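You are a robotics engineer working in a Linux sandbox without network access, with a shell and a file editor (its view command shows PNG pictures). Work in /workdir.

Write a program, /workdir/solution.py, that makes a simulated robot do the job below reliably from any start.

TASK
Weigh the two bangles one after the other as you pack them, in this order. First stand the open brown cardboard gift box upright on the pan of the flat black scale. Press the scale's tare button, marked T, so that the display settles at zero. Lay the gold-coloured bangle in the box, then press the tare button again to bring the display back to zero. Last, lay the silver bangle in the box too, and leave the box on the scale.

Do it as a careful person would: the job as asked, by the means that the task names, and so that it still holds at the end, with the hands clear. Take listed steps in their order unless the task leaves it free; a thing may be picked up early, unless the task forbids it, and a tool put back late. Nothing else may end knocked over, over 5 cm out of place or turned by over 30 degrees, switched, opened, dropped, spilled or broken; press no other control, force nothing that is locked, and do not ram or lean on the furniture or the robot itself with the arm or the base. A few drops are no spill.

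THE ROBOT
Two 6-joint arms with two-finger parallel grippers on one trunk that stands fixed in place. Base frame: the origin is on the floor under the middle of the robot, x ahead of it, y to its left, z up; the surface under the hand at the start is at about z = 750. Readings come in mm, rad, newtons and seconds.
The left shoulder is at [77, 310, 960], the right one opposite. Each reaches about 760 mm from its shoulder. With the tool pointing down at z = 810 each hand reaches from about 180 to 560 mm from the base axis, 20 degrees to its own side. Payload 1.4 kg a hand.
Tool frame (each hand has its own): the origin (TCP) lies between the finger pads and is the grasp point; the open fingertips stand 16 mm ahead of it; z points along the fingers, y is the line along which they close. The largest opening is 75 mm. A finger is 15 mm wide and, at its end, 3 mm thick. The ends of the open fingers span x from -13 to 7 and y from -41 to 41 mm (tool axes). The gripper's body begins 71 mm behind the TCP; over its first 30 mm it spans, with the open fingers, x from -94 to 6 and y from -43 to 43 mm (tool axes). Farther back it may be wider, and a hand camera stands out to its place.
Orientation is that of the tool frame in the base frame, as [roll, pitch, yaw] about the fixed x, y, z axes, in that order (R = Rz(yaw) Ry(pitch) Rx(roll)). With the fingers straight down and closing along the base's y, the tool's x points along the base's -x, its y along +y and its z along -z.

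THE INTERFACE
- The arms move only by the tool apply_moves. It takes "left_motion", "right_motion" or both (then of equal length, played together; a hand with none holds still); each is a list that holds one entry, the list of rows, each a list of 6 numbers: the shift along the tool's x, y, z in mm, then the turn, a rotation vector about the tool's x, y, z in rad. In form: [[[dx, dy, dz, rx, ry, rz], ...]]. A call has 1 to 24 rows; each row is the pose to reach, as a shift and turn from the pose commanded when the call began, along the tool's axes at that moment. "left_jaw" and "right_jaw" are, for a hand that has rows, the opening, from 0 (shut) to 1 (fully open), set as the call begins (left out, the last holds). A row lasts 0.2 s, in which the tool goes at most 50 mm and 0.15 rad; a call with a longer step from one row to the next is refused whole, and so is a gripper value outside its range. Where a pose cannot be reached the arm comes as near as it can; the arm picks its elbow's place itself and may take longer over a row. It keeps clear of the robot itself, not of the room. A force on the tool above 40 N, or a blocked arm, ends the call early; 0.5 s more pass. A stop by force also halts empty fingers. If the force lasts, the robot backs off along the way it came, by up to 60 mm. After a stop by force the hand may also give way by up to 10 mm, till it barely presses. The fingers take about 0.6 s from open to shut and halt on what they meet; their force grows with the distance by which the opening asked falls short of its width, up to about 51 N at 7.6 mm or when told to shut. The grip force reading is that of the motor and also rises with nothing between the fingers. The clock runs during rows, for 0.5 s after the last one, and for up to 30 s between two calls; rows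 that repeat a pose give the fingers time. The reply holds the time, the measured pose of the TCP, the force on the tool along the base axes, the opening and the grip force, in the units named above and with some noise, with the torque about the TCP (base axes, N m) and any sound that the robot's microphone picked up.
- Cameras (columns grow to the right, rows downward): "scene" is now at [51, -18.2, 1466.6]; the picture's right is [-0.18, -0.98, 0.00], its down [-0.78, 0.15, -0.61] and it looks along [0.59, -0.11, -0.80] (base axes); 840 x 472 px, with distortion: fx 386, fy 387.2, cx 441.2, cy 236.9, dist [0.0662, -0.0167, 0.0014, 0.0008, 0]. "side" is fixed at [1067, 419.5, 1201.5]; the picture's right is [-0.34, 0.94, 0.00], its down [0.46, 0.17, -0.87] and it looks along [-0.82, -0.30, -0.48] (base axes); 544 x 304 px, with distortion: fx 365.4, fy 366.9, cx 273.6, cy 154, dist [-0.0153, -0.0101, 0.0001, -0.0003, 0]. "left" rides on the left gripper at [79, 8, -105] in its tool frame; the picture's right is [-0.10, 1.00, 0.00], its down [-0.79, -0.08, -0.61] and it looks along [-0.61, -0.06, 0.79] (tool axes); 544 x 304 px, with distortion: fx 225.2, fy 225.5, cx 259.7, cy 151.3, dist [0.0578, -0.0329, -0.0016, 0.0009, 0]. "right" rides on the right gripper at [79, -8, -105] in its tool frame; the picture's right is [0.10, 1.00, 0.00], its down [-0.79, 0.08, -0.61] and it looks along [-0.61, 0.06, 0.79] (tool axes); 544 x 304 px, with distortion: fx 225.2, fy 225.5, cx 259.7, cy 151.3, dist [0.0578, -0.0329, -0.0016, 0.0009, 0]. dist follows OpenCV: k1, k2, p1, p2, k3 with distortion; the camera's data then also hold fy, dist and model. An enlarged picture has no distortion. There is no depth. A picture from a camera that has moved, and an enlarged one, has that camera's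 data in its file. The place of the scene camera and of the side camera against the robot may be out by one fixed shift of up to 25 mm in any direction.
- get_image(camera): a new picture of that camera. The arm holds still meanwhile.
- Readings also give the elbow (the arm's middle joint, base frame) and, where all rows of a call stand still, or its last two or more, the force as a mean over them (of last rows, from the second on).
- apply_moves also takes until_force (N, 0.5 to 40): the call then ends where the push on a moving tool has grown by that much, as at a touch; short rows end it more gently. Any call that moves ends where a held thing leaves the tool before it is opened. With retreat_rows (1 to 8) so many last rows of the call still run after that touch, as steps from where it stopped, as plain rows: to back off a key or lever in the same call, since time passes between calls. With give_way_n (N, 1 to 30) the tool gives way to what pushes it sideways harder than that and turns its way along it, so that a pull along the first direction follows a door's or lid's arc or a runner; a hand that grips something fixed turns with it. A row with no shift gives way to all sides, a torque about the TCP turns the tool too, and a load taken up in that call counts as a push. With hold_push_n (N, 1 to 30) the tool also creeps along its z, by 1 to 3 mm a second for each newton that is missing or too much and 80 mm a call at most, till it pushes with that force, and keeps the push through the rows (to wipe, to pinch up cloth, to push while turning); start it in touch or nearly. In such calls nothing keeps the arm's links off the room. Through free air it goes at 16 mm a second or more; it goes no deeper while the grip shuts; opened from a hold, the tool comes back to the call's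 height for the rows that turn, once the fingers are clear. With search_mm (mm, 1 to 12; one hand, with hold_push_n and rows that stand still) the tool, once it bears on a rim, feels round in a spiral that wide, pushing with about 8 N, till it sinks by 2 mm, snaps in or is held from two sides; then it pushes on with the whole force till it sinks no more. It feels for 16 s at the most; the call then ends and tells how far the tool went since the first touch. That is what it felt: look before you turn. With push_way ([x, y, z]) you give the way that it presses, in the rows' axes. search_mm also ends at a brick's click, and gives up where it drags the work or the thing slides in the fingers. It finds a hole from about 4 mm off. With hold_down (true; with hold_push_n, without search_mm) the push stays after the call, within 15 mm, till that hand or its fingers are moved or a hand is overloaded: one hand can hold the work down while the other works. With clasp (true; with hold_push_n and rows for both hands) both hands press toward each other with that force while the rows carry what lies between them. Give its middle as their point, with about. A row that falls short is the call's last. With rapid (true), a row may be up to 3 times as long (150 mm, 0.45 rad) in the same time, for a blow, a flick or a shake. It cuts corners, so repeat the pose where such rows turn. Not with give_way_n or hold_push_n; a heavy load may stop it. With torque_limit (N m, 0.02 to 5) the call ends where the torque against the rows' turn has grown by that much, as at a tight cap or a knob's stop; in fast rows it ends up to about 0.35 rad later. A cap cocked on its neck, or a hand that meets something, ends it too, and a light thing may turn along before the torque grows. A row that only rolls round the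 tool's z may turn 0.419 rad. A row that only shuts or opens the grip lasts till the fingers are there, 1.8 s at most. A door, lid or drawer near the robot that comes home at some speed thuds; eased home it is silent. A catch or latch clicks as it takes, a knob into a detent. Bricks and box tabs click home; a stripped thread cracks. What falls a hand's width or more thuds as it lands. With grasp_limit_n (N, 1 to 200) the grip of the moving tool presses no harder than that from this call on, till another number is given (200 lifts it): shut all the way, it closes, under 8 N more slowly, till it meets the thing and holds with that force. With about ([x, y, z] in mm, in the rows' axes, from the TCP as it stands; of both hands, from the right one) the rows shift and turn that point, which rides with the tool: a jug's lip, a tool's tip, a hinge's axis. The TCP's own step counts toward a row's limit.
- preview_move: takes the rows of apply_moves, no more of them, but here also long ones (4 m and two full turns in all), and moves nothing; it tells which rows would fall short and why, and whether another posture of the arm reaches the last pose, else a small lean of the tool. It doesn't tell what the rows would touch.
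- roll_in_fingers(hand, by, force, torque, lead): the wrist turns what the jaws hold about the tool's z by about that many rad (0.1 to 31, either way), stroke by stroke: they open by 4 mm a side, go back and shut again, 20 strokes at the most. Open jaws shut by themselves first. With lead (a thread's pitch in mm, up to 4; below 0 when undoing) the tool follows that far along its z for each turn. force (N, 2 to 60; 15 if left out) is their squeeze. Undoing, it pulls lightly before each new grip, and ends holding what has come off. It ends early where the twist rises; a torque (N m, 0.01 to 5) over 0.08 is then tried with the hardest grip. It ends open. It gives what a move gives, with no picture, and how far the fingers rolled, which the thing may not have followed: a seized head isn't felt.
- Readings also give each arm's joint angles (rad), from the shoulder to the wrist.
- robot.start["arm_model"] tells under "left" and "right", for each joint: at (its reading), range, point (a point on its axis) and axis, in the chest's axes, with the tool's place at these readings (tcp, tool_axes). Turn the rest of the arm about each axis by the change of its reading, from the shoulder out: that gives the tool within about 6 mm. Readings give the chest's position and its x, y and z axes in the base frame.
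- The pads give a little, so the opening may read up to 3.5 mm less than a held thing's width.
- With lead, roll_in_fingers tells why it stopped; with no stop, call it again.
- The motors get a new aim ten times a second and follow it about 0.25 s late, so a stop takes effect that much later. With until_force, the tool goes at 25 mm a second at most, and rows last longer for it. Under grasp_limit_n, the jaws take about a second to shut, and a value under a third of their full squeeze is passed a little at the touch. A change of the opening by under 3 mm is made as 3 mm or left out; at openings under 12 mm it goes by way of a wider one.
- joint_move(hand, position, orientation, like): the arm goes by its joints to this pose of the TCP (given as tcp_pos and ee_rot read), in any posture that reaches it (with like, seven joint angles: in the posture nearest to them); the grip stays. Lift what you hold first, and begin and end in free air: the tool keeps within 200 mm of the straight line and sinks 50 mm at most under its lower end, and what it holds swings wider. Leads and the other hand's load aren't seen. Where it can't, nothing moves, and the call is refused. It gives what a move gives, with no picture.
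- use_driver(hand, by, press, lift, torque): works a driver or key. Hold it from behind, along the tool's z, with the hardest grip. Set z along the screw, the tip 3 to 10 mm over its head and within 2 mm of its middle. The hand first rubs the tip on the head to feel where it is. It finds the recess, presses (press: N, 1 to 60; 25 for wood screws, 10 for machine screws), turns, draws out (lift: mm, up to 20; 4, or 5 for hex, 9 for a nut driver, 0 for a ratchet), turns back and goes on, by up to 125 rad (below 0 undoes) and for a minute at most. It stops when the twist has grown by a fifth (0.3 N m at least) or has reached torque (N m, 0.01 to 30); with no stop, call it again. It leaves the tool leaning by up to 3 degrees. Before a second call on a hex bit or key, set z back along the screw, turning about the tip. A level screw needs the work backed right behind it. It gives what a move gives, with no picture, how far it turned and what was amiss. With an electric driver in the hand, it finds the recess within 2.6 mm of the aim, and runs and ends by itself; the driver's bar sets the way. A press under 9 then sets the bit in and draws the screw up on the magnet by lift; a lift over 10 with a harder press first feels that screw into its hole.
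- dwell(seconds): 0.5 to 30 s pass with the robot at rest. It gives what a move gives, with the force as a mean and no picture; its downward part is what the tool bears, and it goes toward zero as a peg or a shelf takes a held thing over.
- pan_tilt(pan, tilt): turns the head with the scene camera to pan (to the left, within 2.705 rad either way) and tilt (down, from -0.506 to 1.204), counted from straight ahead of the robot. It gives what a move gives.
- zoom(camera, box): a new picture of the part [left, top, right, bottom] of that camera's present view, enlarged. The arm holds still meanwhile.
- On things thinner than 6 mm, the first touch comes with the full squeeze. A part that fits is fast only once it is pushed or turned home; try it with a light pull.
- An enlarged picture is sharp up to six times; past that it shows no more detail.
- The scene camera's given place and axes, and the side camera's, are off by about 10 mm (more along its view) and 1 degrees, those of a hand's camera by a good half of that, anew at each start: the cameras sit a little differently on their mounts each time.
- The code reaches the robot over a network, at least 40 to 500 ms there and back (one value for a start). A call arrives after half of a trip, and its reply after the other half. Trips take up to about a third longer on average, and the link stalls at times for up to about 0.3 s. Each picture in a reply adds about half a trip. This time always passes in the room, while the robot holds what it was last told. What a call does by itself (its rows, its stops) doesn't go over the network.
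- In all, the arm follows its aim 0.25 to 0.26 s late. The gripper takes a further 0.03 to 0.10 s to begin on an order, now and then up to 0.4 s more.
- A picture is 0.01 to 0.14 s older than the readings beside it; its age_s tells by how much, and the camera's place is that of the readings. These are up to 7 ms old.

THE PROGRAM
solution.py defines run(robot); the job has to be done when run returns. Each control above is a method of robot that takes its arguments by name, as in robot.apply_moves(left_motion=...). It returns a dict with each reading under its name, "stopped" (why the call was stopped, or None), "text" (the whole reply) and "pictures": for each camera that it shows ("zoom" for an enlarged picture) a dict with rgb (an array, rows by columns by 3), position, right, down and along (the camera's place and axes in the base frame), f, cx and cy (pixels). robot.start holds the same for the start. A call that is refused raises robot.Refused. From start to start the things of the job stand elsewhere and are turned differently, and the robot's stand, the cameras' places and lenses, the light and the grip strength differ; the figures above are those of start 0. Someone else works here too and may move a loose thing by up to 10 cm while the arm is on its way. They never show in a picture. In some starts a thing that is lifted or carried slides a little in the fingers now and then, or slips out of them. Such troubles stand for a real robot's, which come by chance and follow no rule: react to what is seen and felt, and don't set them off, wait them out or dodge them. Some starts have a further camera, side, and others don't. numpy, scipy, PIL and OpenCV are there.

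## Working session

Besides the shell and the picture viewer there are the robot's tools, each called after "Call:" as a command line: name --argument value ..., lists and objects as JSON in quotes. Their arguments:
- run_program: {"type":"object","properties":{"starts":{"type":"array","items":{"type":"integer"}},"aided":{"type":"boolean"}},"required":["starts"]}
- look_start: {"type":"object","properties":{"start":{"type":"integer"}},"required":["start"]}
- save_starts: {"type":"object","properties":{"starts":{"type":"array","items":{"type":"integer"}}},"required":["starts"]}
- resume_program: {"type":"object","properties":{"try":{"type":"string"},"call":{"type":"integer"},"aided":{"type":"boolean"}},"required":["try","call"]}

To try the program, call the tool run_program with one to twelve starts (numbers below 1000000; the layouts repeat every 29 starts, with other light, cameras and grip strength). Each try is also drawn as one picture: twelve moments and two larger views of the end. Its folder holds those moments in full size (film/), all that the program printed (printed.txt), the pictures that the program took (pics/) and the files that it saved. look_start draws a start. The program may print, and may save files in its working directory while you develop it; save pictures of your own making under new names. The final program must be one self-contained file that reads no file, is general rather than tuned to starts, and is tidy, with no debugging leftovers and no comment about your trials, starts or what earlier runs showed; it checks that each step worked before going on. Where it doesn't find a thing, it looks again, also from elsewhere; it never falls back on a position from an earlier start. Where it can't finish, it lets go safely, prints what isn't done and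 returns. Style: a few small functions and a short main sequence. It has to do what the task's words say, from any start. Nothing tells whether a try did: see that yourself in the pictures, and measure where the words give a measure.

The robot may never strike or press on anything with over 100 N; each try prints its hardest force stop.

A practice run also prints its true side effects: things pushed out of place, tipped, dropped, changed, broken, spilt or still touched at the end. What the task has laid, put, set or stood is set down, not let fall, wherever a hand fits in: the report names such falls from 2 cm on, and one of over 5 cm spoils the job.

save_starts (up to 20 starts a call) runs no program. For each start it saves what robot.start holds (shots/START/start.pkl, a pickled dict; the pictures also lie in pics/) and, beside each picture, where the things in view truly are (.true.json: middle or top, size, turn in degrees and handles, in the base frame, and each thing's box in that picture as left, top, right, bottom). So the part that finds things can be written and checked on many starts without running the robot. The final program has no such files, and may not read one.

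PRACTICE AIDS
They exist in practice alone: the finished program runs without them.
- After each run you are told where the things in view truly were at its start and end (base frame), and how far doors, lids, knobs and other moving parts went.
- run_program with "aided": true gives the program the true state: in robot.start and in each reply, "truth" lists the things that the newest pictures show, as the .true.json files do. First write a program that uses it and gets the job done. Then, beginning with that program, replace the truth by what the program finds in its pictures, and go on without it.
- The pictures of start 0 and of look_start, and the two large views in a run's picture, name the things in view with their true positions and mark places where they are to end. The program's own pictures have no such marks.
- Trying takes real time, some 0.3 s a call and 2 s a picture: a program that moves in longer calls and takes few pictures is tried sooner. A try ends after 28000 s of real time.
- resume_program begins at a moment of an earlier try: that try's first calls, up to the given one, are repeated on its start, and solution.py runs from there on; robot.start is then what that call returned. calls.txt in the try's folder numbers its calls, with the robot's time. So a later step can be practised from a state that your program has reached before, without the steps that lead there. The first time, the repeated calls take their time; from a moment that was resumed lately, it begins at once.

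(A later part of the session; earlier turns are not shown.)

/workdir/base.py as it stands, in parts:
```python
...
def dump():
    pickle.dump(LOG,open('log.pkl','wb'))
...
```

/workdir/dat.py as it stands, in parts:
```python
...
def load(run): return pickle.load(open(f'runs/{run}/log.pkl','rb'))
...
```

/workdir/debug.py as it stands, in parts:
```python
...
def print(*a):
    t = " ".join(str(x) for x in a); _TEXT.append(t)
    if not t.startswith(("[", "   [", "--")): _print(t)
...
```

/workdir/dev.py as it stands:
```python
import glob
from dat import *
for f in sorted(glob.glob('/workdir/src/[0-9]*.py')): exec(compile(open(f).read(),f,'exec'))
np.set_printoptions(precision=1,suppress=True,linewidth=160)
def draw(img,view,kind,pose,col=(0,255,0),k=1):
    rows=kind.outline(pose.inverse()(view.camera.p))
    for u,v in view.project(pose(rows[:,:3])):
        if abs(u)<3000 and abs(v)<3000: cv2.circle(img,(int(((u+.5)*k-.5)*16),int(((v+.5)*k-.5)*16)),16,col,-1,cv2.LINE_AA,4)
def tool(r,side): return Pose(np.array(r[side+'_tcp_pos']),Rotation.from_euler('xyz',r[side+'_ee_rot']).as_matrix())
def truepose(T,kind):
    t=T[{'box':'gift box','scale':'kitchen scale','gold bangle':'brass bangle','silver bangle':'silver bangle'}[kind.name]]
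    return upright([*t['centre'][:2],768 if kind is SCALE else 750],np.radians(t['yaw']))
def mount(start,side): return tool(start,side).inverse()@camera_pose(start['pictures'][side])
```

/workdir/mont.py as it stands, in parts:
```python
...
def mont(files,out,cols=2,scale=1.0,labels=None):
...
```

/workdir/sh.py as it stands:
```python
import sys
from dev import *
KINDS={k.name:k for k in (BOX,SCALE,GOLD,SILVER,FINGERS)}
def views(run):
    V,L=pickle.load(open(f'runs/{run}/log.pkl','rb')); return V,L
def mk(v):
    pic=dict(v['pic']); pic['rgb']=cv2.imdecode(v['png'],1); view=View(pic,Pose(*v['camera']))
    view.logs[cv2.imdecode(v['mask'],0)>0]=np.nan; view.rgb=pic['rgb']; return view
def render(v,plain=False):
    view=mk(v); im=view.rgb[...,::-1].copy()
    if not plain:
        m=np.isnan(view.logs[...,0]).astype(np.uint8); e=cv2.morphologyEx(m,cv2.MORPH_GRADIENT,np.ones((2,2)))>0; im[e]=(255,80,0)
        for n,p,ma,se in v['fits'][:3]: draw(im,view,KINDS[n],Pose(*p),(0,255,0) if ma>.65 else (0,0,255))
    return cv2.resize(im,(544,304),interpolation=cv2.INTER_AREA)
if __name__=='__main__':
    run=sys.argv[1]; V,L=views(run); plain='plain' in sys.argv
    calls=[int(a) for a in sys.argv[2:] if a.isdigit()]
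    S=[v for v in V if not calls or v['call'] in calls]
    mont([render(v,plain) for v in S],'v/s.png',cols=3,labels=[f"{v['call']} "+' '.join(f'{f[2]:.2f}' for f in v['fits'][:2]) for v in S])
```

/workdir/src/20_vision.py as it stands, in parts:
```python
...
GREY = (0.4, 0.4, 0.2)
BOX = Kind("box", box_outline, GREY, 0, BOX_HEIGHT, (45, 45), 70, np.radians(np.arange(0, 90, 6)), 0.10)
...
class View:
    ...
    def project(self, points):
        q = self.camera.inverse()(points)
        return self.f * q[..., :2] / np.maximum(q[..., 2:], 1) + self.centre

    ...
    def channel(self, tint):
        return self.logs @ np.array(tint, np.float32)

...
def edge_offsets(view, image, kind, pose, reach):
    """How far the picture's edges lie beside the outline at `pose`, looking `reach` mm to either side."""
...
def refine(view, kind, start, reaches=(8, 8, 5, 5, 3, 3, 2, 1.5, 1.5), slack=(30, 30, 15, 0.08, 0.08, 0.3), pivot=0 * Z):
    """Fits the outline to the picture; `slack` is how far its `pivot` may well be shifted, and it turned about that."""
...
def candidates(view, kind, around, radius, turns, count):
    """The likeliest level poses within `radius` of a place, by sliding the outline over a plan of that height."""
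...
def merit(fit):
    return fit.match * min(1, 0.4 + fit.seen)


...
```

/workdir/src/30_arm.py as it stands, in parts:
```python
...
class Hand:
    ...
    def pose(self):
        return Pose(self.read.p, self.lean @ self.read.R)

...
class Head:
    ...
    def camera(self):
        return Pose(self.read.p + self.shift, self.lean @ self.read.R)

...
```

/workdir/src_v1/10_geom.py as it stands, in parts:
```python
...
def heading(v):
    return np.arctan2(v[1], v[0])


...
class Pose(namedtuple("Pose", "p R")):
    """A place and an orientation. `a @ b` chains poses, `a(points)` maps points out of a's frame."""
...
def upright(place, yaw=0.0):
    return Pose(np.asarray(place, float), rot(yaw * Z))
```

```bash
cd /workdir && python3 sh.py 010_start52 69 83 89 177 191 205 && cp v/s.png v/a.png && python3 sh.py 010_start52 69 83 89 177 191 205 plain && python3 -c "
import cv2,numpy as np
cv2.imwrite('v/s.png',np.vstack([cv2.imread('v/a.png'),cv2.imread('v/s.png')]))"; cat runs/010_start63/debug.txt | cut -c1-150 | grep -v "^\[" | sed -n 14,200p
```

```text
   [15] find scale m0.99 s1.00 p[582.4   9.8 768.5] d[ 0.4 -2.3  0.5] yaw-135 tilt0.2 cpu0.0
   [16] find box m0.86 s1.00 p[621.3 183.4 752. ] d[ 0.5  2.2 -0.8] yaw47 tilt0.5 cpu1.0
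-- transfer box
   [19] find scale m0.84 s0.59 p[574.8 -17.  776. ] d[ -7.5 -28.7   8. ] yaw-136 tilt2.7 cpu0.9
-- take box
   [21] find box m0.83 s0.95 p[613.2 167.8 750.7] d[ -8.1 -15.6  -1.3] yaw46 tilt2.4 cpu1.2
   [23] find box m0.78 s0.92 p[611.9 162.  754.7] d[ 0.6 -2.7  0.9] yaw46 tilt0.2 cpu1.1
-- put box
   [27] refine box m0.87 s0.67 p[613.2 161.9 783.2] d[ 0.2 -1.   2.4] yaw-44 tilt2.0 cpu0.0
   [29] refine box m0.83 s0.67 p[577.5 -27.8 782.5] d[ 0.1  0.1 -0. ] yaw-15 tilt0.8 cpu0.0
   [30] find scale m0.95 s0.33 p[572.  -13.7 773.8] d[-0.7 -0.2  1.2] yaw-136 tilt0.5 cpu0.8
   [32] refine box m0.82 s0.67 p[582.6 -30.6 794.7] d[-0.3  0.1  0.1] yaw-15 tilt0.5 cpu0.1
   [33] find scale m0.85 s0.23 p[571.9 -13.6 774.7] d[-0.8 -0.2  2.1] yaw-136 tilt0.4 cpu0.8
   [35] refine box m0.86 s0.67 p[579.6 -27.8 780.3] d[ 0.2 -0.1 -0.2] yaw-15 tilt0.5 cpu0.0
   [36] find scale m0.97 s0.32 p[572.6 -12.7 773.9] d[-0.1  0.8  1.2] yaw-136 tilt0.4 cpu0.8
   [38] refine box m0.84 s0.67 p[579.  -28.7 781.1] d[-0. -0.  0.] yaw-15 tilt0.5 cpu0.0
   [39] find scale m0.96 s0.31 p[571.6 -13.4 772.7] d[-1.1  0.1  0. ] yaw-136 tilt0.5 cpu0.2
   [50] find scale m0.98 s1.00 p[582.5  11.7 767.8] d[ 0.2 -0.1 -0.2] yaw-135 tilt0.0 cpu0.0
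   [51] find box m0.94 s1.00 p[591.7  -5.2 770.1] d[-3.3 -4.3  2.1] yaw-14 tilt0.5 cpu0.0
   [] on pan [5.7 0.8 2.1]
   [52] find scale m0.99 s1.00 p[582.4  12.1 768. ] d[-0.  0.  0.] yaw-135 tilt0.1 cpu0.0
   [53] find box m0.94 s1.00 p[592.   -4.7 770. ] d[ 0.3  0.6 -0.1] yaw-14 tilt0.6 cpu0.0
   [] on pan [5.6 0.9 2. ]
   [56] find scale m0.87 s0.81 p[571.  -16.5 774.6] d[-11.6 -29.2   6.6] yaw-135 tilt1.2 cpu0.8
   [58] find scale m0.93 s0.74 p[571.3 -15.3 773.1] d[-0.8 -0.4 -1.6] yaw-136 tilt1.2 cpu0.0
   [60] find scale m0.89 s0.48 p[570.  -17.6 771.5] d[ 0.8 -1.7  0.3] yaw-136 tilt0.4 cpu0.8
   [62] find scale m0.87 s0.51 p[569.  -16.  770.6] d[-1.1  1.7 -1.4] yaw-136 tilt0.4 cpu0.8
   [64] find scale m0.88 s0.48 p[571.1 -16.7 771.1] d[ 2.3 -0.5  0.9] yaw-136 tilt0.3 cpu0.8
   [71] find scale m0.88 s0.60 p[570.9 -15.  769.6] d[-0.   1.8 -1.1] yaw-135 tilt0.2 cpu0.8
   [70] zero None
ZERO? None 70
   [75] find scale m0.99 s1.00 p[582.5  12.7 768.2] d[-0.1 -0.   0.2] yaw-135 tilt0.1 cpu0.0
   [76] zero True
   [77] find scale m0.99 s1.00 p[582.8  12.1 768. ] d[-0. -0.  0.] yaw-135 tilt0.0 cpu0.0
   [78] find box m0.94 s1.00 p[592.7  -5.4 768.8] d[ 0.7 -0.8 -1.2] yaw-14 tilt0.5 cpu0.0
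   [] on pan [5.  1.6 0.8]
   [79] find gold bangle m0.97 s1.00 p[ 371.  -217.4  744.3] d[ 0.5  2.3 -1.9] yaw-0 tilt0.9 cpu0.0
-- transfer gold bangle
   [82] find box m0.98 s0.97 p[585.8 -17.6 771.4] d[ -7.  -12.2   2.6] yaw76 tilt2.4 cpu0.3
-- take gold bangle
   [84] find gold bangle m0.91 s0.83 p[ 360.3 -235.7  747.1] d[-10.7 -18.3   2.9] yaw-0 tilt0.7 cpu0.0
   [86] find gold bangle m0.88 s0.80 p[ 358.9 -235.4  745.1] d[-0.3 -0.4 -1.8] yaw0 tilt0.3 cpu0.5
-- put gold bangle
   [92] refine gold bangle m1.00 s0.65 p[ 352.9 -237.4  775.5] d[-0.4 -0.8 -0.6] yaw-71 tilt1.7 cpu0.0
   [94] refine gold bangle m0.92 s0.65 p[581.9 -19.3 814.9] d[-0.1  0.1 -0.5] yaw-85 tilt6.9 cpu0.0
   [95] find box m0.87 s0.82 p[582.1 -16.5 769.8] d[0.  0.2 0.1] yaw76 tilt1.2 cpu1.1
   [97] refine gold bangle m0.87 s0.65 p[579.5 -17.7 815.5] d[-1.  -0.1  0.4] yaw-74 tilt12.0 cpu0.0
   [98] find box m0.92 s0.77 p[584.2 -18.9 771.5] d[ 1.6 -3.4  1.2] yaw76 tilt1.2 cpu0.0
   [100] refine gold bangle m0.79 s0.65 p[581.6 -20.6 812. ] d[ 0.7  0.1 -0.4] yaw-85 tilt6.6 cpu0.0
   [101] find box m0.83 s0.82 p[582.  -16.6 770.2] d[-1.7  3.3 -0.7] yaw76 tilt1.3 cpu1.1
   [103] refine gold bangle m0.81 s0.65 p[579.  -15.7 818.7] d[-0.9 -0.3  0.3] yaw-74 tilt12.2 cpu0.0
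   [104] find box m0.93 s0.77 p[584.6 -18.6 771.2] d[ 2.  -3.   0.5] yaw76 tilt1.4 cpu0.0
   [106] refine gold bangle m0.87 s0.65 p[582.3 -20.  814.2] d[ 1.   0.1 -0.6] yaw-85 tilt6.1 cpu0.0
   [107] find box m0.85 s0.82 p[581.9 -16.4 770. ] d[-2.   3.3 -0.7] yaw76 tilt1.5 cpu1.1
   [109] refine gold bangle m0.81 s0.65 p[581.2 -16.7 818.8] d[-0.9  0.2  0.3] yaw-74 tilt11.4 cpu0.0
   [110] find box m0.93 s0.78 p[584.7 -18.4 771.5] d[ 2.1 -3.3  1. ] yaw76 tilt1.3 cpu0.0
   [112] refine gold bangle m0.90 s0.65 p[582.9 -19.8 815.3] d[ 0.8 -0.3 -0.5] yaw-84 tilt6.0 cpu0.0
   [113] find box m0.85 s0.82 p[581.9 -16.2 770. ] d[-2.1  3.4 -0.9] yaw76 tilt1.0 cpu1.1
   [115] refine gold bangle m0.85 s0.65 p[580.3 -16.3 819.7] d[-0.8  0.   0.3] yaw-74 tilt11.4 cpu0.0
   [116] find box m0.93 s0.77 p[584.4 -18.5 771.6] d[ 1.8 -3.1  1.1] yaw76 tilt1.1 cpu0.0
Setback: the gold bangle can't be set down
   [126] find scale m0.98 s1.00 p[582.8  12.1 767.6] d[ 0.3  0.  -0.4] yaw-135 tilt0.1 cpu0.0
   [127] find box m0.94 s1.00 p[591.2  -5.4 770.2] d[-1.5  0.   1.4] yaw-14 tilt0.5 cpu0.0
   [] on pan [5.8 0.8 2.2]
   [128] find gold bangle m0.99 s1.00 p[ 363.  -221.1  745.6] d[-8.  -3.7  1.3] yaw0 tilt0.8 cpu0.0
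-- transfer gold bangle
   [131] find box m0.83 s0.99 p[581.  -16.6 771.4] d[-10.2 -11.2   1.2] yaw77 tilt1.6 cpu1.1
-- take gold bangle
   [133] find gold bangle m1.00 s1.00 p[ 355.5 -238.6  749.1] d[ -7.5 -17.5   3.5] yaw0 tilt0.7 cpu0.0
   [135] find gold bangle m0.88 s0.83 p[ 353.7 -240.   748.1] d[-1.7 -0.2 -1.1] yaw0 tilt0.9 cpu0.5
-- put gold bangle
   [141] refine gold bangle m0.99 s0.70 p[ 348.3 -243.   777. ] d[-0.8 -0.2 -1. ] yaw120 tilt1.2 cpu0.0
   [143] refine gold bangle m0.63 s0.70 p[583.1 -20.3 817.3] d[ 0.2 -0.4 -2.2] yaw136 tilt7.2 cpu0.0
   [144] find box m0.75 s0.82 p[583.3 -18.3 771.6] d[-0.2 -0.4  0. ] yaw77 tilt0.1 cpu1.1
   [153] find box m0.87 s0.89 p[584.  -21.2 772.4] d[ 0.7 -2.9  0.7] yaw76 tilt0.3 cpu1.0
   [154] find gold bangle m0.69 s1.00 p[594.6 -17.5 774.9] d[10.8  4.1  1.2] yaw-0 tilt6.4 cpu0.5
inside True [ 2.5  0.5 -1.8] tilt 0.0 call 154
   [157] find box m0.93 s1.00 p[590.2  -5.7 770.1] d[-1.  -0.3 -0.1] yaw-14 tilt0.5 cpu0.0
   [158] find gold bangle m0.69 s1.00 p[587.6  -0.1 784.8] d[-2.6  5.6 13.2] yaw0 tilt1.3 cpu0.5
inside True [-3.9  4.9 14.7] tilt 1.3 call 158
head check gold bangle True
   [159] find scale m0.98 s1.00 p[581.8  12.  768.3] d[-0.3 -0.   0.3] yaw-135 tilt0.1 cpu0.0
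   [160] find box m0.93 s1.00 p[590.9  -5.8 769.7] d[ 0.6 -0.1 -0.3] yaw-14 tilt0.5 cpu0.0
   [] on pan [6.5 0.5 1.7]
   [163] find scale m0.87 s0.83 p[570.6 -15.7 773.3] d[-11.8 -27.6   5.3] yaw-135 tilt1.6 cpu0.8
   [165] find scale m0.90 s0.50 p[571.7 -16.4 773. ] d[-1.  -2.3 -1.3] yaw-136 tilt1.4 cpu0.8
   [173] find scale m0.90 s0.60 p[570.9 -14.8 769.5] d[ 0.   2.1 -1.7] yaw-135 tilt0.4 cpu0.8
   [172] zero None
ZERO? None 172
   [177] find scale m0.98 s1.00 p[582.3  11.9 768.1] d[-0.1 -0.   0.1] yaw-135 tilt0.0 cpu0.0
   [178] zero True
   [179] find scale m0.99 s1.00 p[582.5  11.9 768.2] d[-0.2  0.   0.2] yaw-135 tilt0.1 cpu0.0
   [180] find box m0.93 s1.00 p[591.9  -5.5 769.4] d[ 1.1  0.3 -0.4] yaw-14 tilt0.5 cpu0.0
   [] on pan [6.3 0.7 1.4]
   [181] find silver bangle m1.00 s1.00 p[466.4 -99.1 746.1] d[ 1.2  2.6 -1.5] yaw0 tilt1.0 cpu0.0
-- transfer silver bangle
   [184] find box m0.75 s1.00 p[570.9 -17.  745.8] d[-21.  -11.5 -23.5] yaw76 tilt6.7 cpu1.1
-- take silver bangle
   [186] find silver bangle m1.00 s0.95 p[ 453.9 -111.4  752.9] d[-12.5 -12.4   6.8] yaw0 tilt2.1 cpu0.0
   [188] find silver bangle m1.00 s0.80 p[ 453.1 -115.3  751.1] d[ 1.  -1.  -1.3] yaw0 tilt1.0 cpu0.0
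-- put silver bangle
   [195] refine silver bangle m0.99 s0.68 p[ 449.9 -114.3  779.7] d[-1.3  1.5  0.1] yaw133 tilt1.0 cpu0.0
   [197] refine silver bangle m0.79 s0.68 p[580.4 -14.1 796.6] d[-0.1 -0.1  1.3] yaw140 tilt14.1 cpu0.0
   [198] find box m0.69 s0.80 p[632.7  17.5 772.3] d[48.6 30.4 24.1] yaw67 tilt1.0 cpu1.2
   [201] refine silver bangle m1.00 s0.68 p[629.1  16.9 821.9] d[ 0.1 -0.5  0.4] yaw139 tilt23.0 cpu0.0
   [202] find box m0.74 s0.85 p[634.9  14.2 772. ] d[ 2.3 -2.6  0.8] yaw67 tilt0.5 cpu1.1
   [204] refine silver bangle m1.00 s0.68 p[631.8  12.8 820.7] d[-0.  -0.1  0. ] yaw139 tilt22.8 cpu0.0
   [205] find box m0.68 s0.80 p[637.1  15.3 773.3] d[1.8 1.3 1.2] yaw66 tilt0.8 cpu1.2
   [207] refine silver bangle m1.00 s0.68 p[632.6  14.8 825.6] d[ 0.1  0.2 -0.2] yaw139 tilt22.1 cpu0.0
   [208] find box m0.65 s0.83 p[635.8  17.3 772.8] d[-0.6  1.8 -0.2] yaw66 tilt0.1 cpu1.1
   [216] find box m0.75 s0.93 p[636.1  13.6 774.4] d[ 0.4 -3.8  1.5] yaw66 tilt0.3 cpu1.0
   [217] find silver bangle m1.00 s1.00 p[640.8  21.8 778. ] d[4.6 8.8 2.3] yaw66 tilt0.3 cpu0.0
inside True [10.1 -0.1  3.8] tilt 0.0 call 217
   [220] find box m0.32 s1.00 p[621.9 -38.6 744.2] d[ 29.9 -33.1 -25.2] yaw44 tilt1.6 cpu1.2
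   [221] refine box m0.40 s1.00 p[625.4  37.7 768.8] d[ 0.6  2.8 -0.9] yaw67 tilt2.3 cpu0.0
   [221] refine box m0.47 s1.00 p[643.7  29.2 770. ] d[-0.5  2.   0.3] yaw66 tilt1.8 cpu0.0
   [222] find box m0.83 s1.00 p[645.4  28.7 768.8] d[ 1.7 -0.5 -1.1] yaw66 tilt0.6 cpu1.0
   [223] find silver bangle m1.00 s1.00 p[660.2  35.6 765.6] d[14.8  6.9 -4.7] yaw-0 tilt0.1 cpu0.1
inside True [ 12.2 -10.8  -3.4] tilt 0.5 call 223
head check silver bangle True
   [224] find scale m0.88 s1.00 p[584.1  12.2 766.8] d[ 0.9  0.  -1.2] yaw-135 tilt0.2 cpu0.7
   [225] find box m0.84 s1.00 p[643.4  29.  769.8] d[-2.   0.3  1. ] yaw66 tilt0.6 cpu1.0
-- transfer box
   [228] find scale m0.63 s0.57 p[573.2   0.5 771.9] d[ -8.8 -12.    3.9] yaw-136 tilt0.5 cpu0.7
-- take box
   [230] find box m0.80 s0.99 p[635.2  14.8 772.8] d[ -8.1 -14.2   3. ] yaw66 tilt1.0 cpu1.1
   [232] find box m0.79 s0.94 p[635.1  13.4 771.4] d[ 1.  -0.6 -0.3] yaw66 tilt0.1 cpu1.0
-- put box
   [236] refine box m0.33 s0.68 p[630.9  20.6 817.6] d[-9.3  2.5  3. ] yaw-26 tilt8.6 cpu0.0
Setback: the box isn't in the right hand
   [249] find scale m0.85 s1.00 p[583.6  12.9 766.3] d[ 1.5  0.4 -1.7] yaw-135 tilt0.3 cpu0.7
   [250] find box m0.82 s1.00 p[642.4  35.7 772.2] d[-1.   6.7  2.3] yaw67 tilt0.6 cpu0.9
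-- transfer box
   [253] find scale m0.70 s0.59 p[571.8 -13.8 772.8] d[ -7.6 -27.    4.8] yaw-136 tilt0.3 cpu0.7
-- take box
   [255] find box m0.55 s0.71 p[700.2 -36.5 778.6] d[ 57.8 -72.3   6.5] yaw45 tilt0.8 cpu1.1
   [257] find box m0.81 s1.00 p[640.7  14.6 775.8] d[ -1.7 -21.2   3.7] yaw66 tilt1.0 cpu1.1
   [259] find box m0.83 s0.96 p[636.9  10.2 774.3] d[-2.2 -3.  -2. ] yaw66 tilt0.3 cpu1.1
   [261] find box m0.77 s0.91 p[637.3   9.6 774.7] d[-0.1 -0.6  0.2] yaw66 tilt0.2 cpu1.1
-- put box
   [265] refine box m0.71 s0.63 p[633.9  17.  796.9] d[4.7 0.4 2.7] yaw-25 tilt3.3 cpu0.0
   [267] refine box m0.73 s0.60 p[573.8 -21.9 784.3] d[-0.4  4.3  3.1] yaw-9 tilt4.0 cpu0.0
   [268] find scale m0.99 s0.43 p[572.3 -14.5 776.3] d[ 0.1 -0.5  3.2] yaw-136 tilt0.2 cpu0.2
   [270] refine box m0.68 s0.60 p[575.  -23.1 785.9] d[-2.9  4.2  3. ] yaw-12 tilt4.5 cpu0.0
   [271] find scale m0.92 s0.34 p[573.  -11.8 774.1] d[ 0.9  2.6 -2.1] yaw-136 tilt0.2 cpu0.7
   [273] refine box m0.66 s0.62 p[580.  -29.7 786.7] d[ 0.5 -1.3 -1. ] yaw-15 tilt0.8 cpu0.0
   [274] find scale m0.92 s0.29 p[572.6 -11.6 774.3] d[ 0.5  2.8 -2. ] yaw-136 tilt0.2 cpu0.8
   [284] find scale m0.98 s1.00 p[577.   12.7 770.9] d[-2.4 -0.4  2.9] yaw-135 tilt0.5 cpu0.0
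   [285] find box m0.94 s1.00 p[593.1 -14.8 769.6] d[  0.9 -15.2   1.6] yaw69 tilt0.4 cpu0.2
   [] on pan [11.5  7.9  1.6]
Done: both bangles are weighed and lie in the box on the scale.
```

View /workdir/v/s.png

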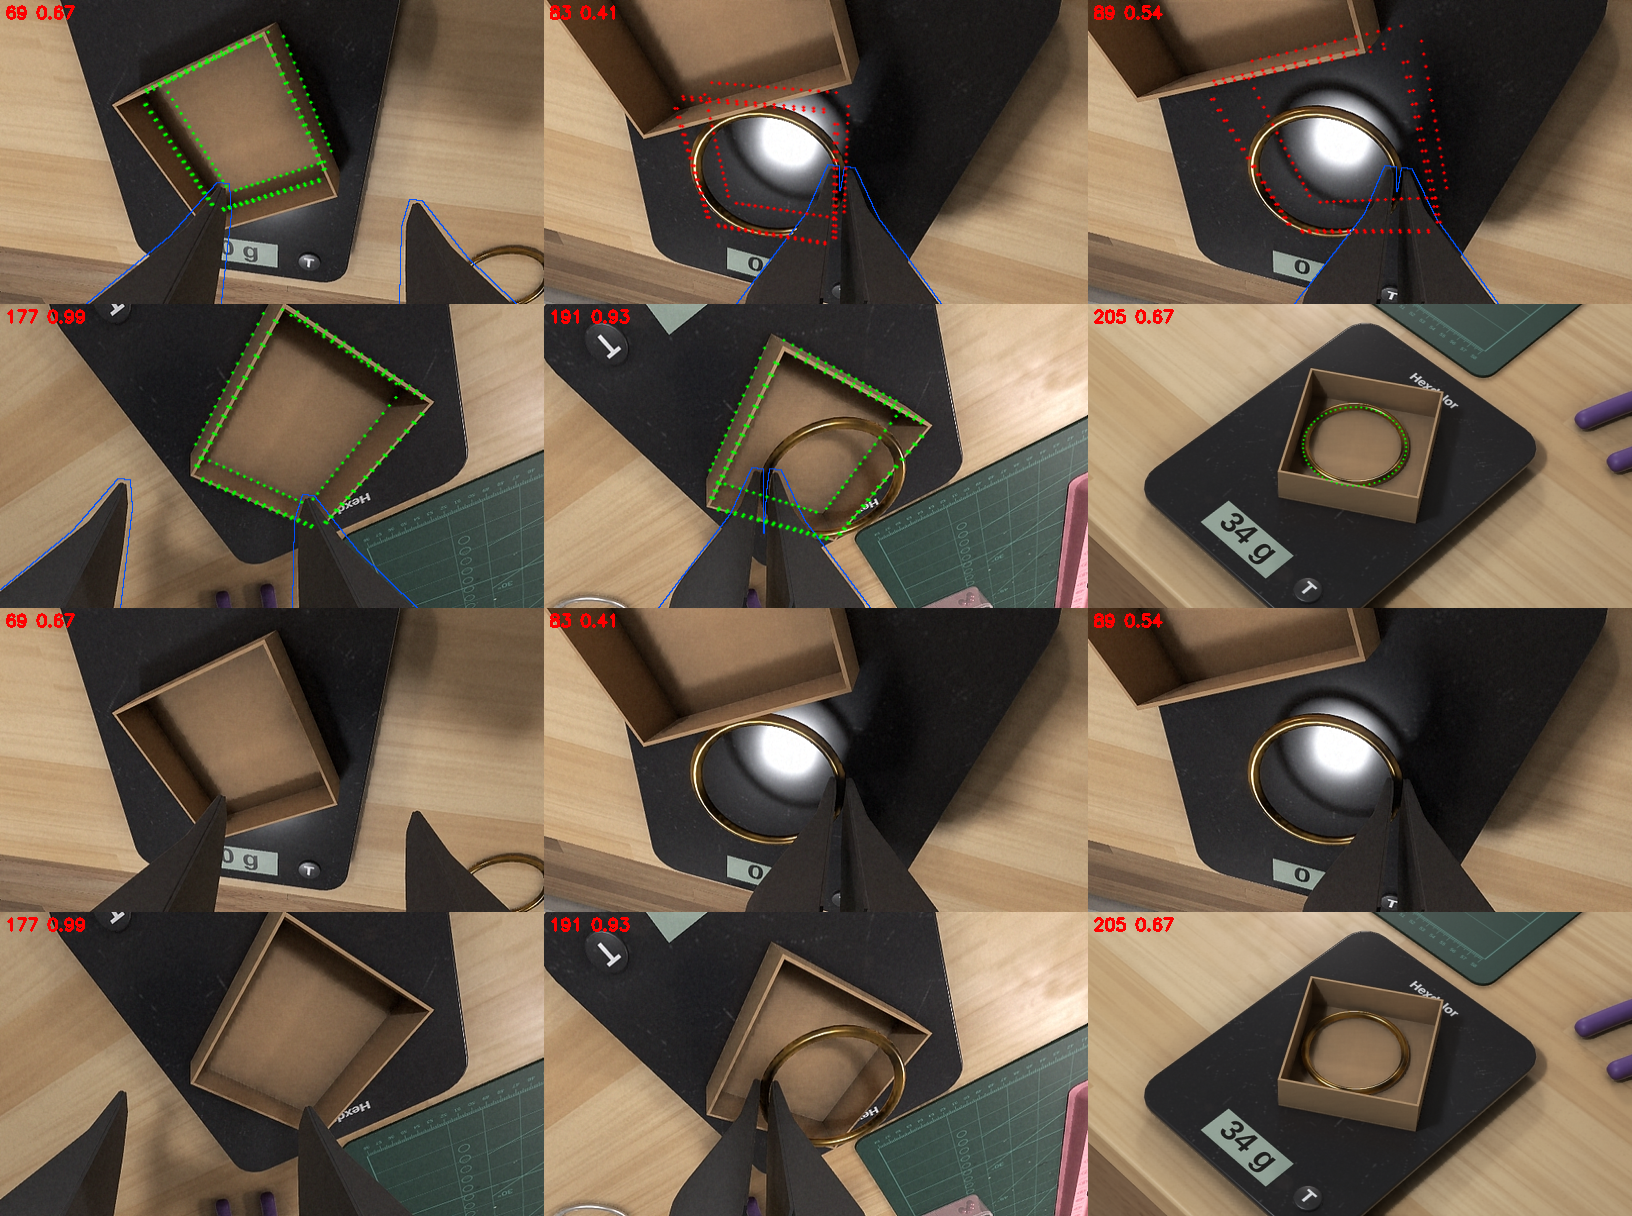

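```bash
cd /workdir && cat boxset.py t11.py; nproc; free -g | head -2
```

```text
from sh import *
def old_views():
    out=[]
    for s in (1,5,7,12,20,23):
        L=load(f'005_start{s}'); T=things(s); side='left'
        m=mount(L[0][1],side); v=View(pic(L[1][1]),m)
        F=refine(v,FINGERS,upright([0,0,0]),slack=(4,4,6,.01,.01,.01),reaches=(10,10,8,5,5,3,3,2,1.5,1,1)).pose.inverse()@m
        for i,(t,r) in enumerate(L):
            if t!='left gift box': continue
            tl=camera_pose(pic(r))@m.inverse(); v=View(pic(r),tl@F); v.rgb=pic(r)['rgb']
            w=75 if refine(v,FINGERS,tl,reaches=(1,),slack=(.3,.3,.3,.001,.001,.001)).match>.45 else 30
            for so in finger_solids(w): v.blank(tl(so))
            out.append((f'{s}/{i}',v,truepose(T,BOX)))
    return out
from boxset import *
import time
S=old_views()
V,L=views('006_start11'); B={v['call']:v for v in V}
for c,p in ((20,(561,141,750)),(24,(561,141,750)),(30,(552,136,780)),(35,(472,-66,790)),(48,(478,-64,775)),(71,(479,-40,768)),(74,(480,-50,768)),(91,(540,10,768)),(97,(540,10,768))):
    S.append((f'11/{c}',mk(B[c]),upright(p,np.radians(68))))
rng=np.random.default_rng(0); ims=[];lab=[]
for n,v,tp in S:
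    t0=time.time()
    F=[find(v,BOX,upright(tp.p+rng.uniform(-1,1,3)*[20,20,8],heading(tp.R[:,0])+rng.uniform(-.06,.06)),110) for k in range(5)]
    b=max(F,key=merit)
    print(n,f'{b.match:.2f} {b.seen:.2f}',b.pose.p-tp.p,f'tilt {np.degrees(b.pose.tilt()):.1f}',[f'{f.match:.2f}/{np.linalg.norm(f.pose.p-b.pose.p):.0f}' for f in F],f'{(time.time()-t0)/5:.1f}s')
    im=v.rgb[...,::-1].copy(); draw(im,v,BOX,b.pose); ims.append(cv2.resize(im,(544,304))); lab.append(f'{n} {b.match:.2f}')
mont(ims[-12:],'v/s.png',cols=3,labels=lab[-12:])
2
               total        used        free      shared  buff/cache   available
Mem:               3           0           3           0           0           3
```

```bash
cd /workdir && cat > mkset.py <<'E'
import os,sys
from sh import *
S=pickle.load(open('boxset.pkl','rb')) if os.path.exists('boxset.pkl') else {}
for run in sorted(os.listdir('runs')):
    if run<'006' or not os.path.exists(f'runs/{run}/log.pkl') or run[:3] in('007',): continue
    if len(sys.argv)>1 and run[:3] not in sys.argv[1:]: continue
    V,L=views(run)
    for v in V:
        if not v['fits'] or v['fits'][0][0]!='box' or len(v['fits'])>2 or (run,v['call']) in S: continue
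        view=mk(v); p=Pose(*v['fits'][0][1])
        head=view.camera.p[2]>1200
        if p.p[2]>778 or (v['fits'][0][2]>.86 and len(S)%3): 
            if p.p[2]>778: continue
        best=refine(view,BOX,p)
        if best.match<.9:
            for z in (752,770):
                for st in candidates(view,BOX,np.r_[p.p[:2],z],110,BOX.turns,6)+[upright(np.r_[p.p[:2]+d,z],heading(p.R[:,0])) for d in ([0,0],[8,8],[-8,8],[8,-8],[-8,-8])]:
                    f=refine(view,BOX,st); f=refine(view,BOX,f.pose)
                    if merit(f)>merit(best): best=f
        S[run,v['call']]=(v,tuple(best.pose),best.match,best.seen,head)
        if best.match<.75 or np.linalg.norm(best.pose.p-p.p)>5: print(run,v['call'],head,f"{v['fits'][0][2]:.2f} -> {best.match:.2f} {best.seen:.2f}",best.pose.p,best.pose.p-p.p,flush=True)
pickle.dump(S,open('boxset.pkl','wb')); print(len(S))
E
time python3 mkset.py
```

```text
006_start0 20 False 0.98 -> 0.73 1.00 [695.6 195.7 741.4] [-0.1  0.   0.1]
006_start11 24 False 0.78 -> 0.73 0.88 [561.7 135.8 751.7] [ 0.1  0.1 -0.2]
006_start11 74 False 0.90 -> 0.82 0.93 [486.6 -44.9 770.7] [-0.4 -0.5 26.1]
006_start11 91 False 0.52 -> 0.41 0.54 [492.3 -63.2 779.7] [12.4  4.1  9.9]
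006_start11 97 False 0.60 -> 0.42 0.73 [474.1 -65.3 775.7] [-1.6  9.1  6. ]
006_start11 105 False 0.52 -> 0.37 0.73 [493.7 -32.  737.2] [ 1.3 -2.1  1.1]
006_start11 114 False 0.56 -> 0.39 0.59 [422.7  30.2 727.1] [-0.3  1.2 -1. ]
006_start11 124 False 0.50 -> 0.39 0.71 [497.9 -31.9 735.6] [ 1.5 -2.5  1.5]
006_start11 136 False 0.49 -> 0.38 0.70 [493.7 -33.  736.3] [116.2 -17.6  10.2]
006_start11 142 False 0.49 -> 0.48 0.68 [470.8 -24.5 733. ] [ 0.6 -7.   9.3]
006_start11 151 False 0.46 -> 0.50 0.94 [539.3  40.  737.2] [ 13.4 -57.2  18.6]
008_start0 20 False 0.75 -> 0.75 1.00 [698.3 197.4 743.9] [ 0.1  0.1 -0.1]
008_start11 22 False 0.71 -> 0.71 0.88 [562.2 135.7 752.2] [-0.  -0.1  0.1]
010_start40 21 False 0.69 -> 0.69 0.93 [566.3 142.9 752.8] [ 0. -0.  0.]
010_start40 23 False 0.68 -> 0.69 0.90 [562.6 136.4 752.2] [ 0.   0.  -0.1]
010_start40 72 False 0.57 -> 0.92 0.94 [485.8 -54.2 768. ] [-10.    4.   -0.1]
010_start40 149 False 0.72 -> 0.72 0.80 [484.9 -57.1 769.7] [ 0.   0.  -0.1]
010_start49 10 True 0.75 -> 0.75 1.00 [250.9 597.3 750.9] [-0.1 -0.2  0.2]
010_start52 69 False 0.67 -> 0.83 0.91 [579.8 -17.1 775.2] [-0.6 -8.2 32.1]
010_start52 83 False 0.41 -> 0.55 0.67 [576.    6.5 772. ] [  1.5 -14.1  34.6]
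010_start52 89 False 0.54 -> 0.56 0.79 [578.8  -6.8 752.3] [-3.7  8.3 -6.5]
010_start52 95 False 0.48 -> 0.53 0.85 [586.3 -11.8 758. ] [1.  2.3 0.2]
010_start52 101 False 0.41 -> 0.53 0.83 [585.8 -13.3 761.5] [ 3.3 -0.8  5. ]
010_start52 107 False 0.48 -> 0.53 0.75 [589.1  -9.4 784.4] [ 5.6 -1.7 30.2]
010_start52 113 False 0.51 -> 0.54 0.82 [591.8   2.3 758.8] [ 7.6 18.8  0.2]
010_start52 119 False 0.55 -> 0.56 0.83 [586.3 -13.3 759. ] [0.  0.  0.1]
010_start52 125 False 0.45 -> 0.52 0.75 [590. -10. 783.] [ 6.2  1.3 29.1]
010_start52 140 True 0.33 -> 0.86 0.76 [672.  -50.1 769.8] [ 78.3 -25.2   8. ]
010_start63 144 False 0.75 -> 0.75 0.82 [583.3 -18.3 771.6] [ 0.  0. -0.]
010_start63 184 False 0.75 -> 0.85 0.97 [572.7 -19.8 771.3] [ 1.8 -2.7 25.5]
010_start63 198 False 0.69 -> 0.69 0.80 [632.7  17.5 772.2] [ 0.   0.  -0.1]
010_start63 202 False 0.74 -> 0.74 0.85 [634.9  14.2 772. ] [ 0. -0.  0.]
010_start63 205 False 0.68 -> 0.68 0.80 [637.1  15.3 773.3] [-0. -0.  0.]
010_start63 208 False 0.65 -> 0.65 0.83 [635.8  17.3 772.8] [0. 0. 0.]
010_start63 220 True 0.32 -> 0.83 1.00 [644.9  28.7 769.4] [23.1 67.3 25.2]
188
real	4m3.939s
user	3m58.527s
sys	0m0.574s
```

```bash
cd /workdir && cat > t13.py <<'E'
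from sh import *
S=pickle.load(open('boxset.pkl','rb'))
keys=[('010_start40',21),('010_start40',149),('010_start63',144),('010_start52',69),('008_start0',20),('010_start63',184)]
ims=[]
for k in keys:
    v,p,m,s,head=S[k]; view=mk(v); pose=Pose(*p)
    pts,across,mm,off,st,w,seen=edge_offsets(view,view.channel(GREY),BOX,pose,1.5)
    hit=np.minimum(st,1)*(np.abs(off)<np.maximum(.8,.7*mm))
    K=2; im=cv2.resize(view.rgb[...,::-1],None,fx=K,fy=K,interpolation=cv2.INTER_CUBIC); at=(view.project(pts)+.5)*K-.5
    for (u,vv),h,ww,se in zip(at,hit,w,seen):
        if ww>0 and se: cv2.circle(im,(int(u*16),int(vv*16)),28,(0,int(255*h),int(255*(1-h))),-1,cv2.LINE_AA,4)
    c=at.mean(0).astype(int); x=np.clip(c[0]-330,0,im.shape[1]-660); ims.append(im[:608,x:x+660])
    print(k,round(m,2),mm.mean().round(2))
mont(ims,'v/s.png',cols=3)
E
python3 t13.py
```

```text
('010_start40', 21) 0.69 0.56
('010_start40', 149) 0.72 0.55
('010_start63', 144) 0.75 0.54
('010_start52', 69) 0.83 0.56
('008_start0', 20) 0.75 0.56
('010_start63', 184) 0.85 0.55
```

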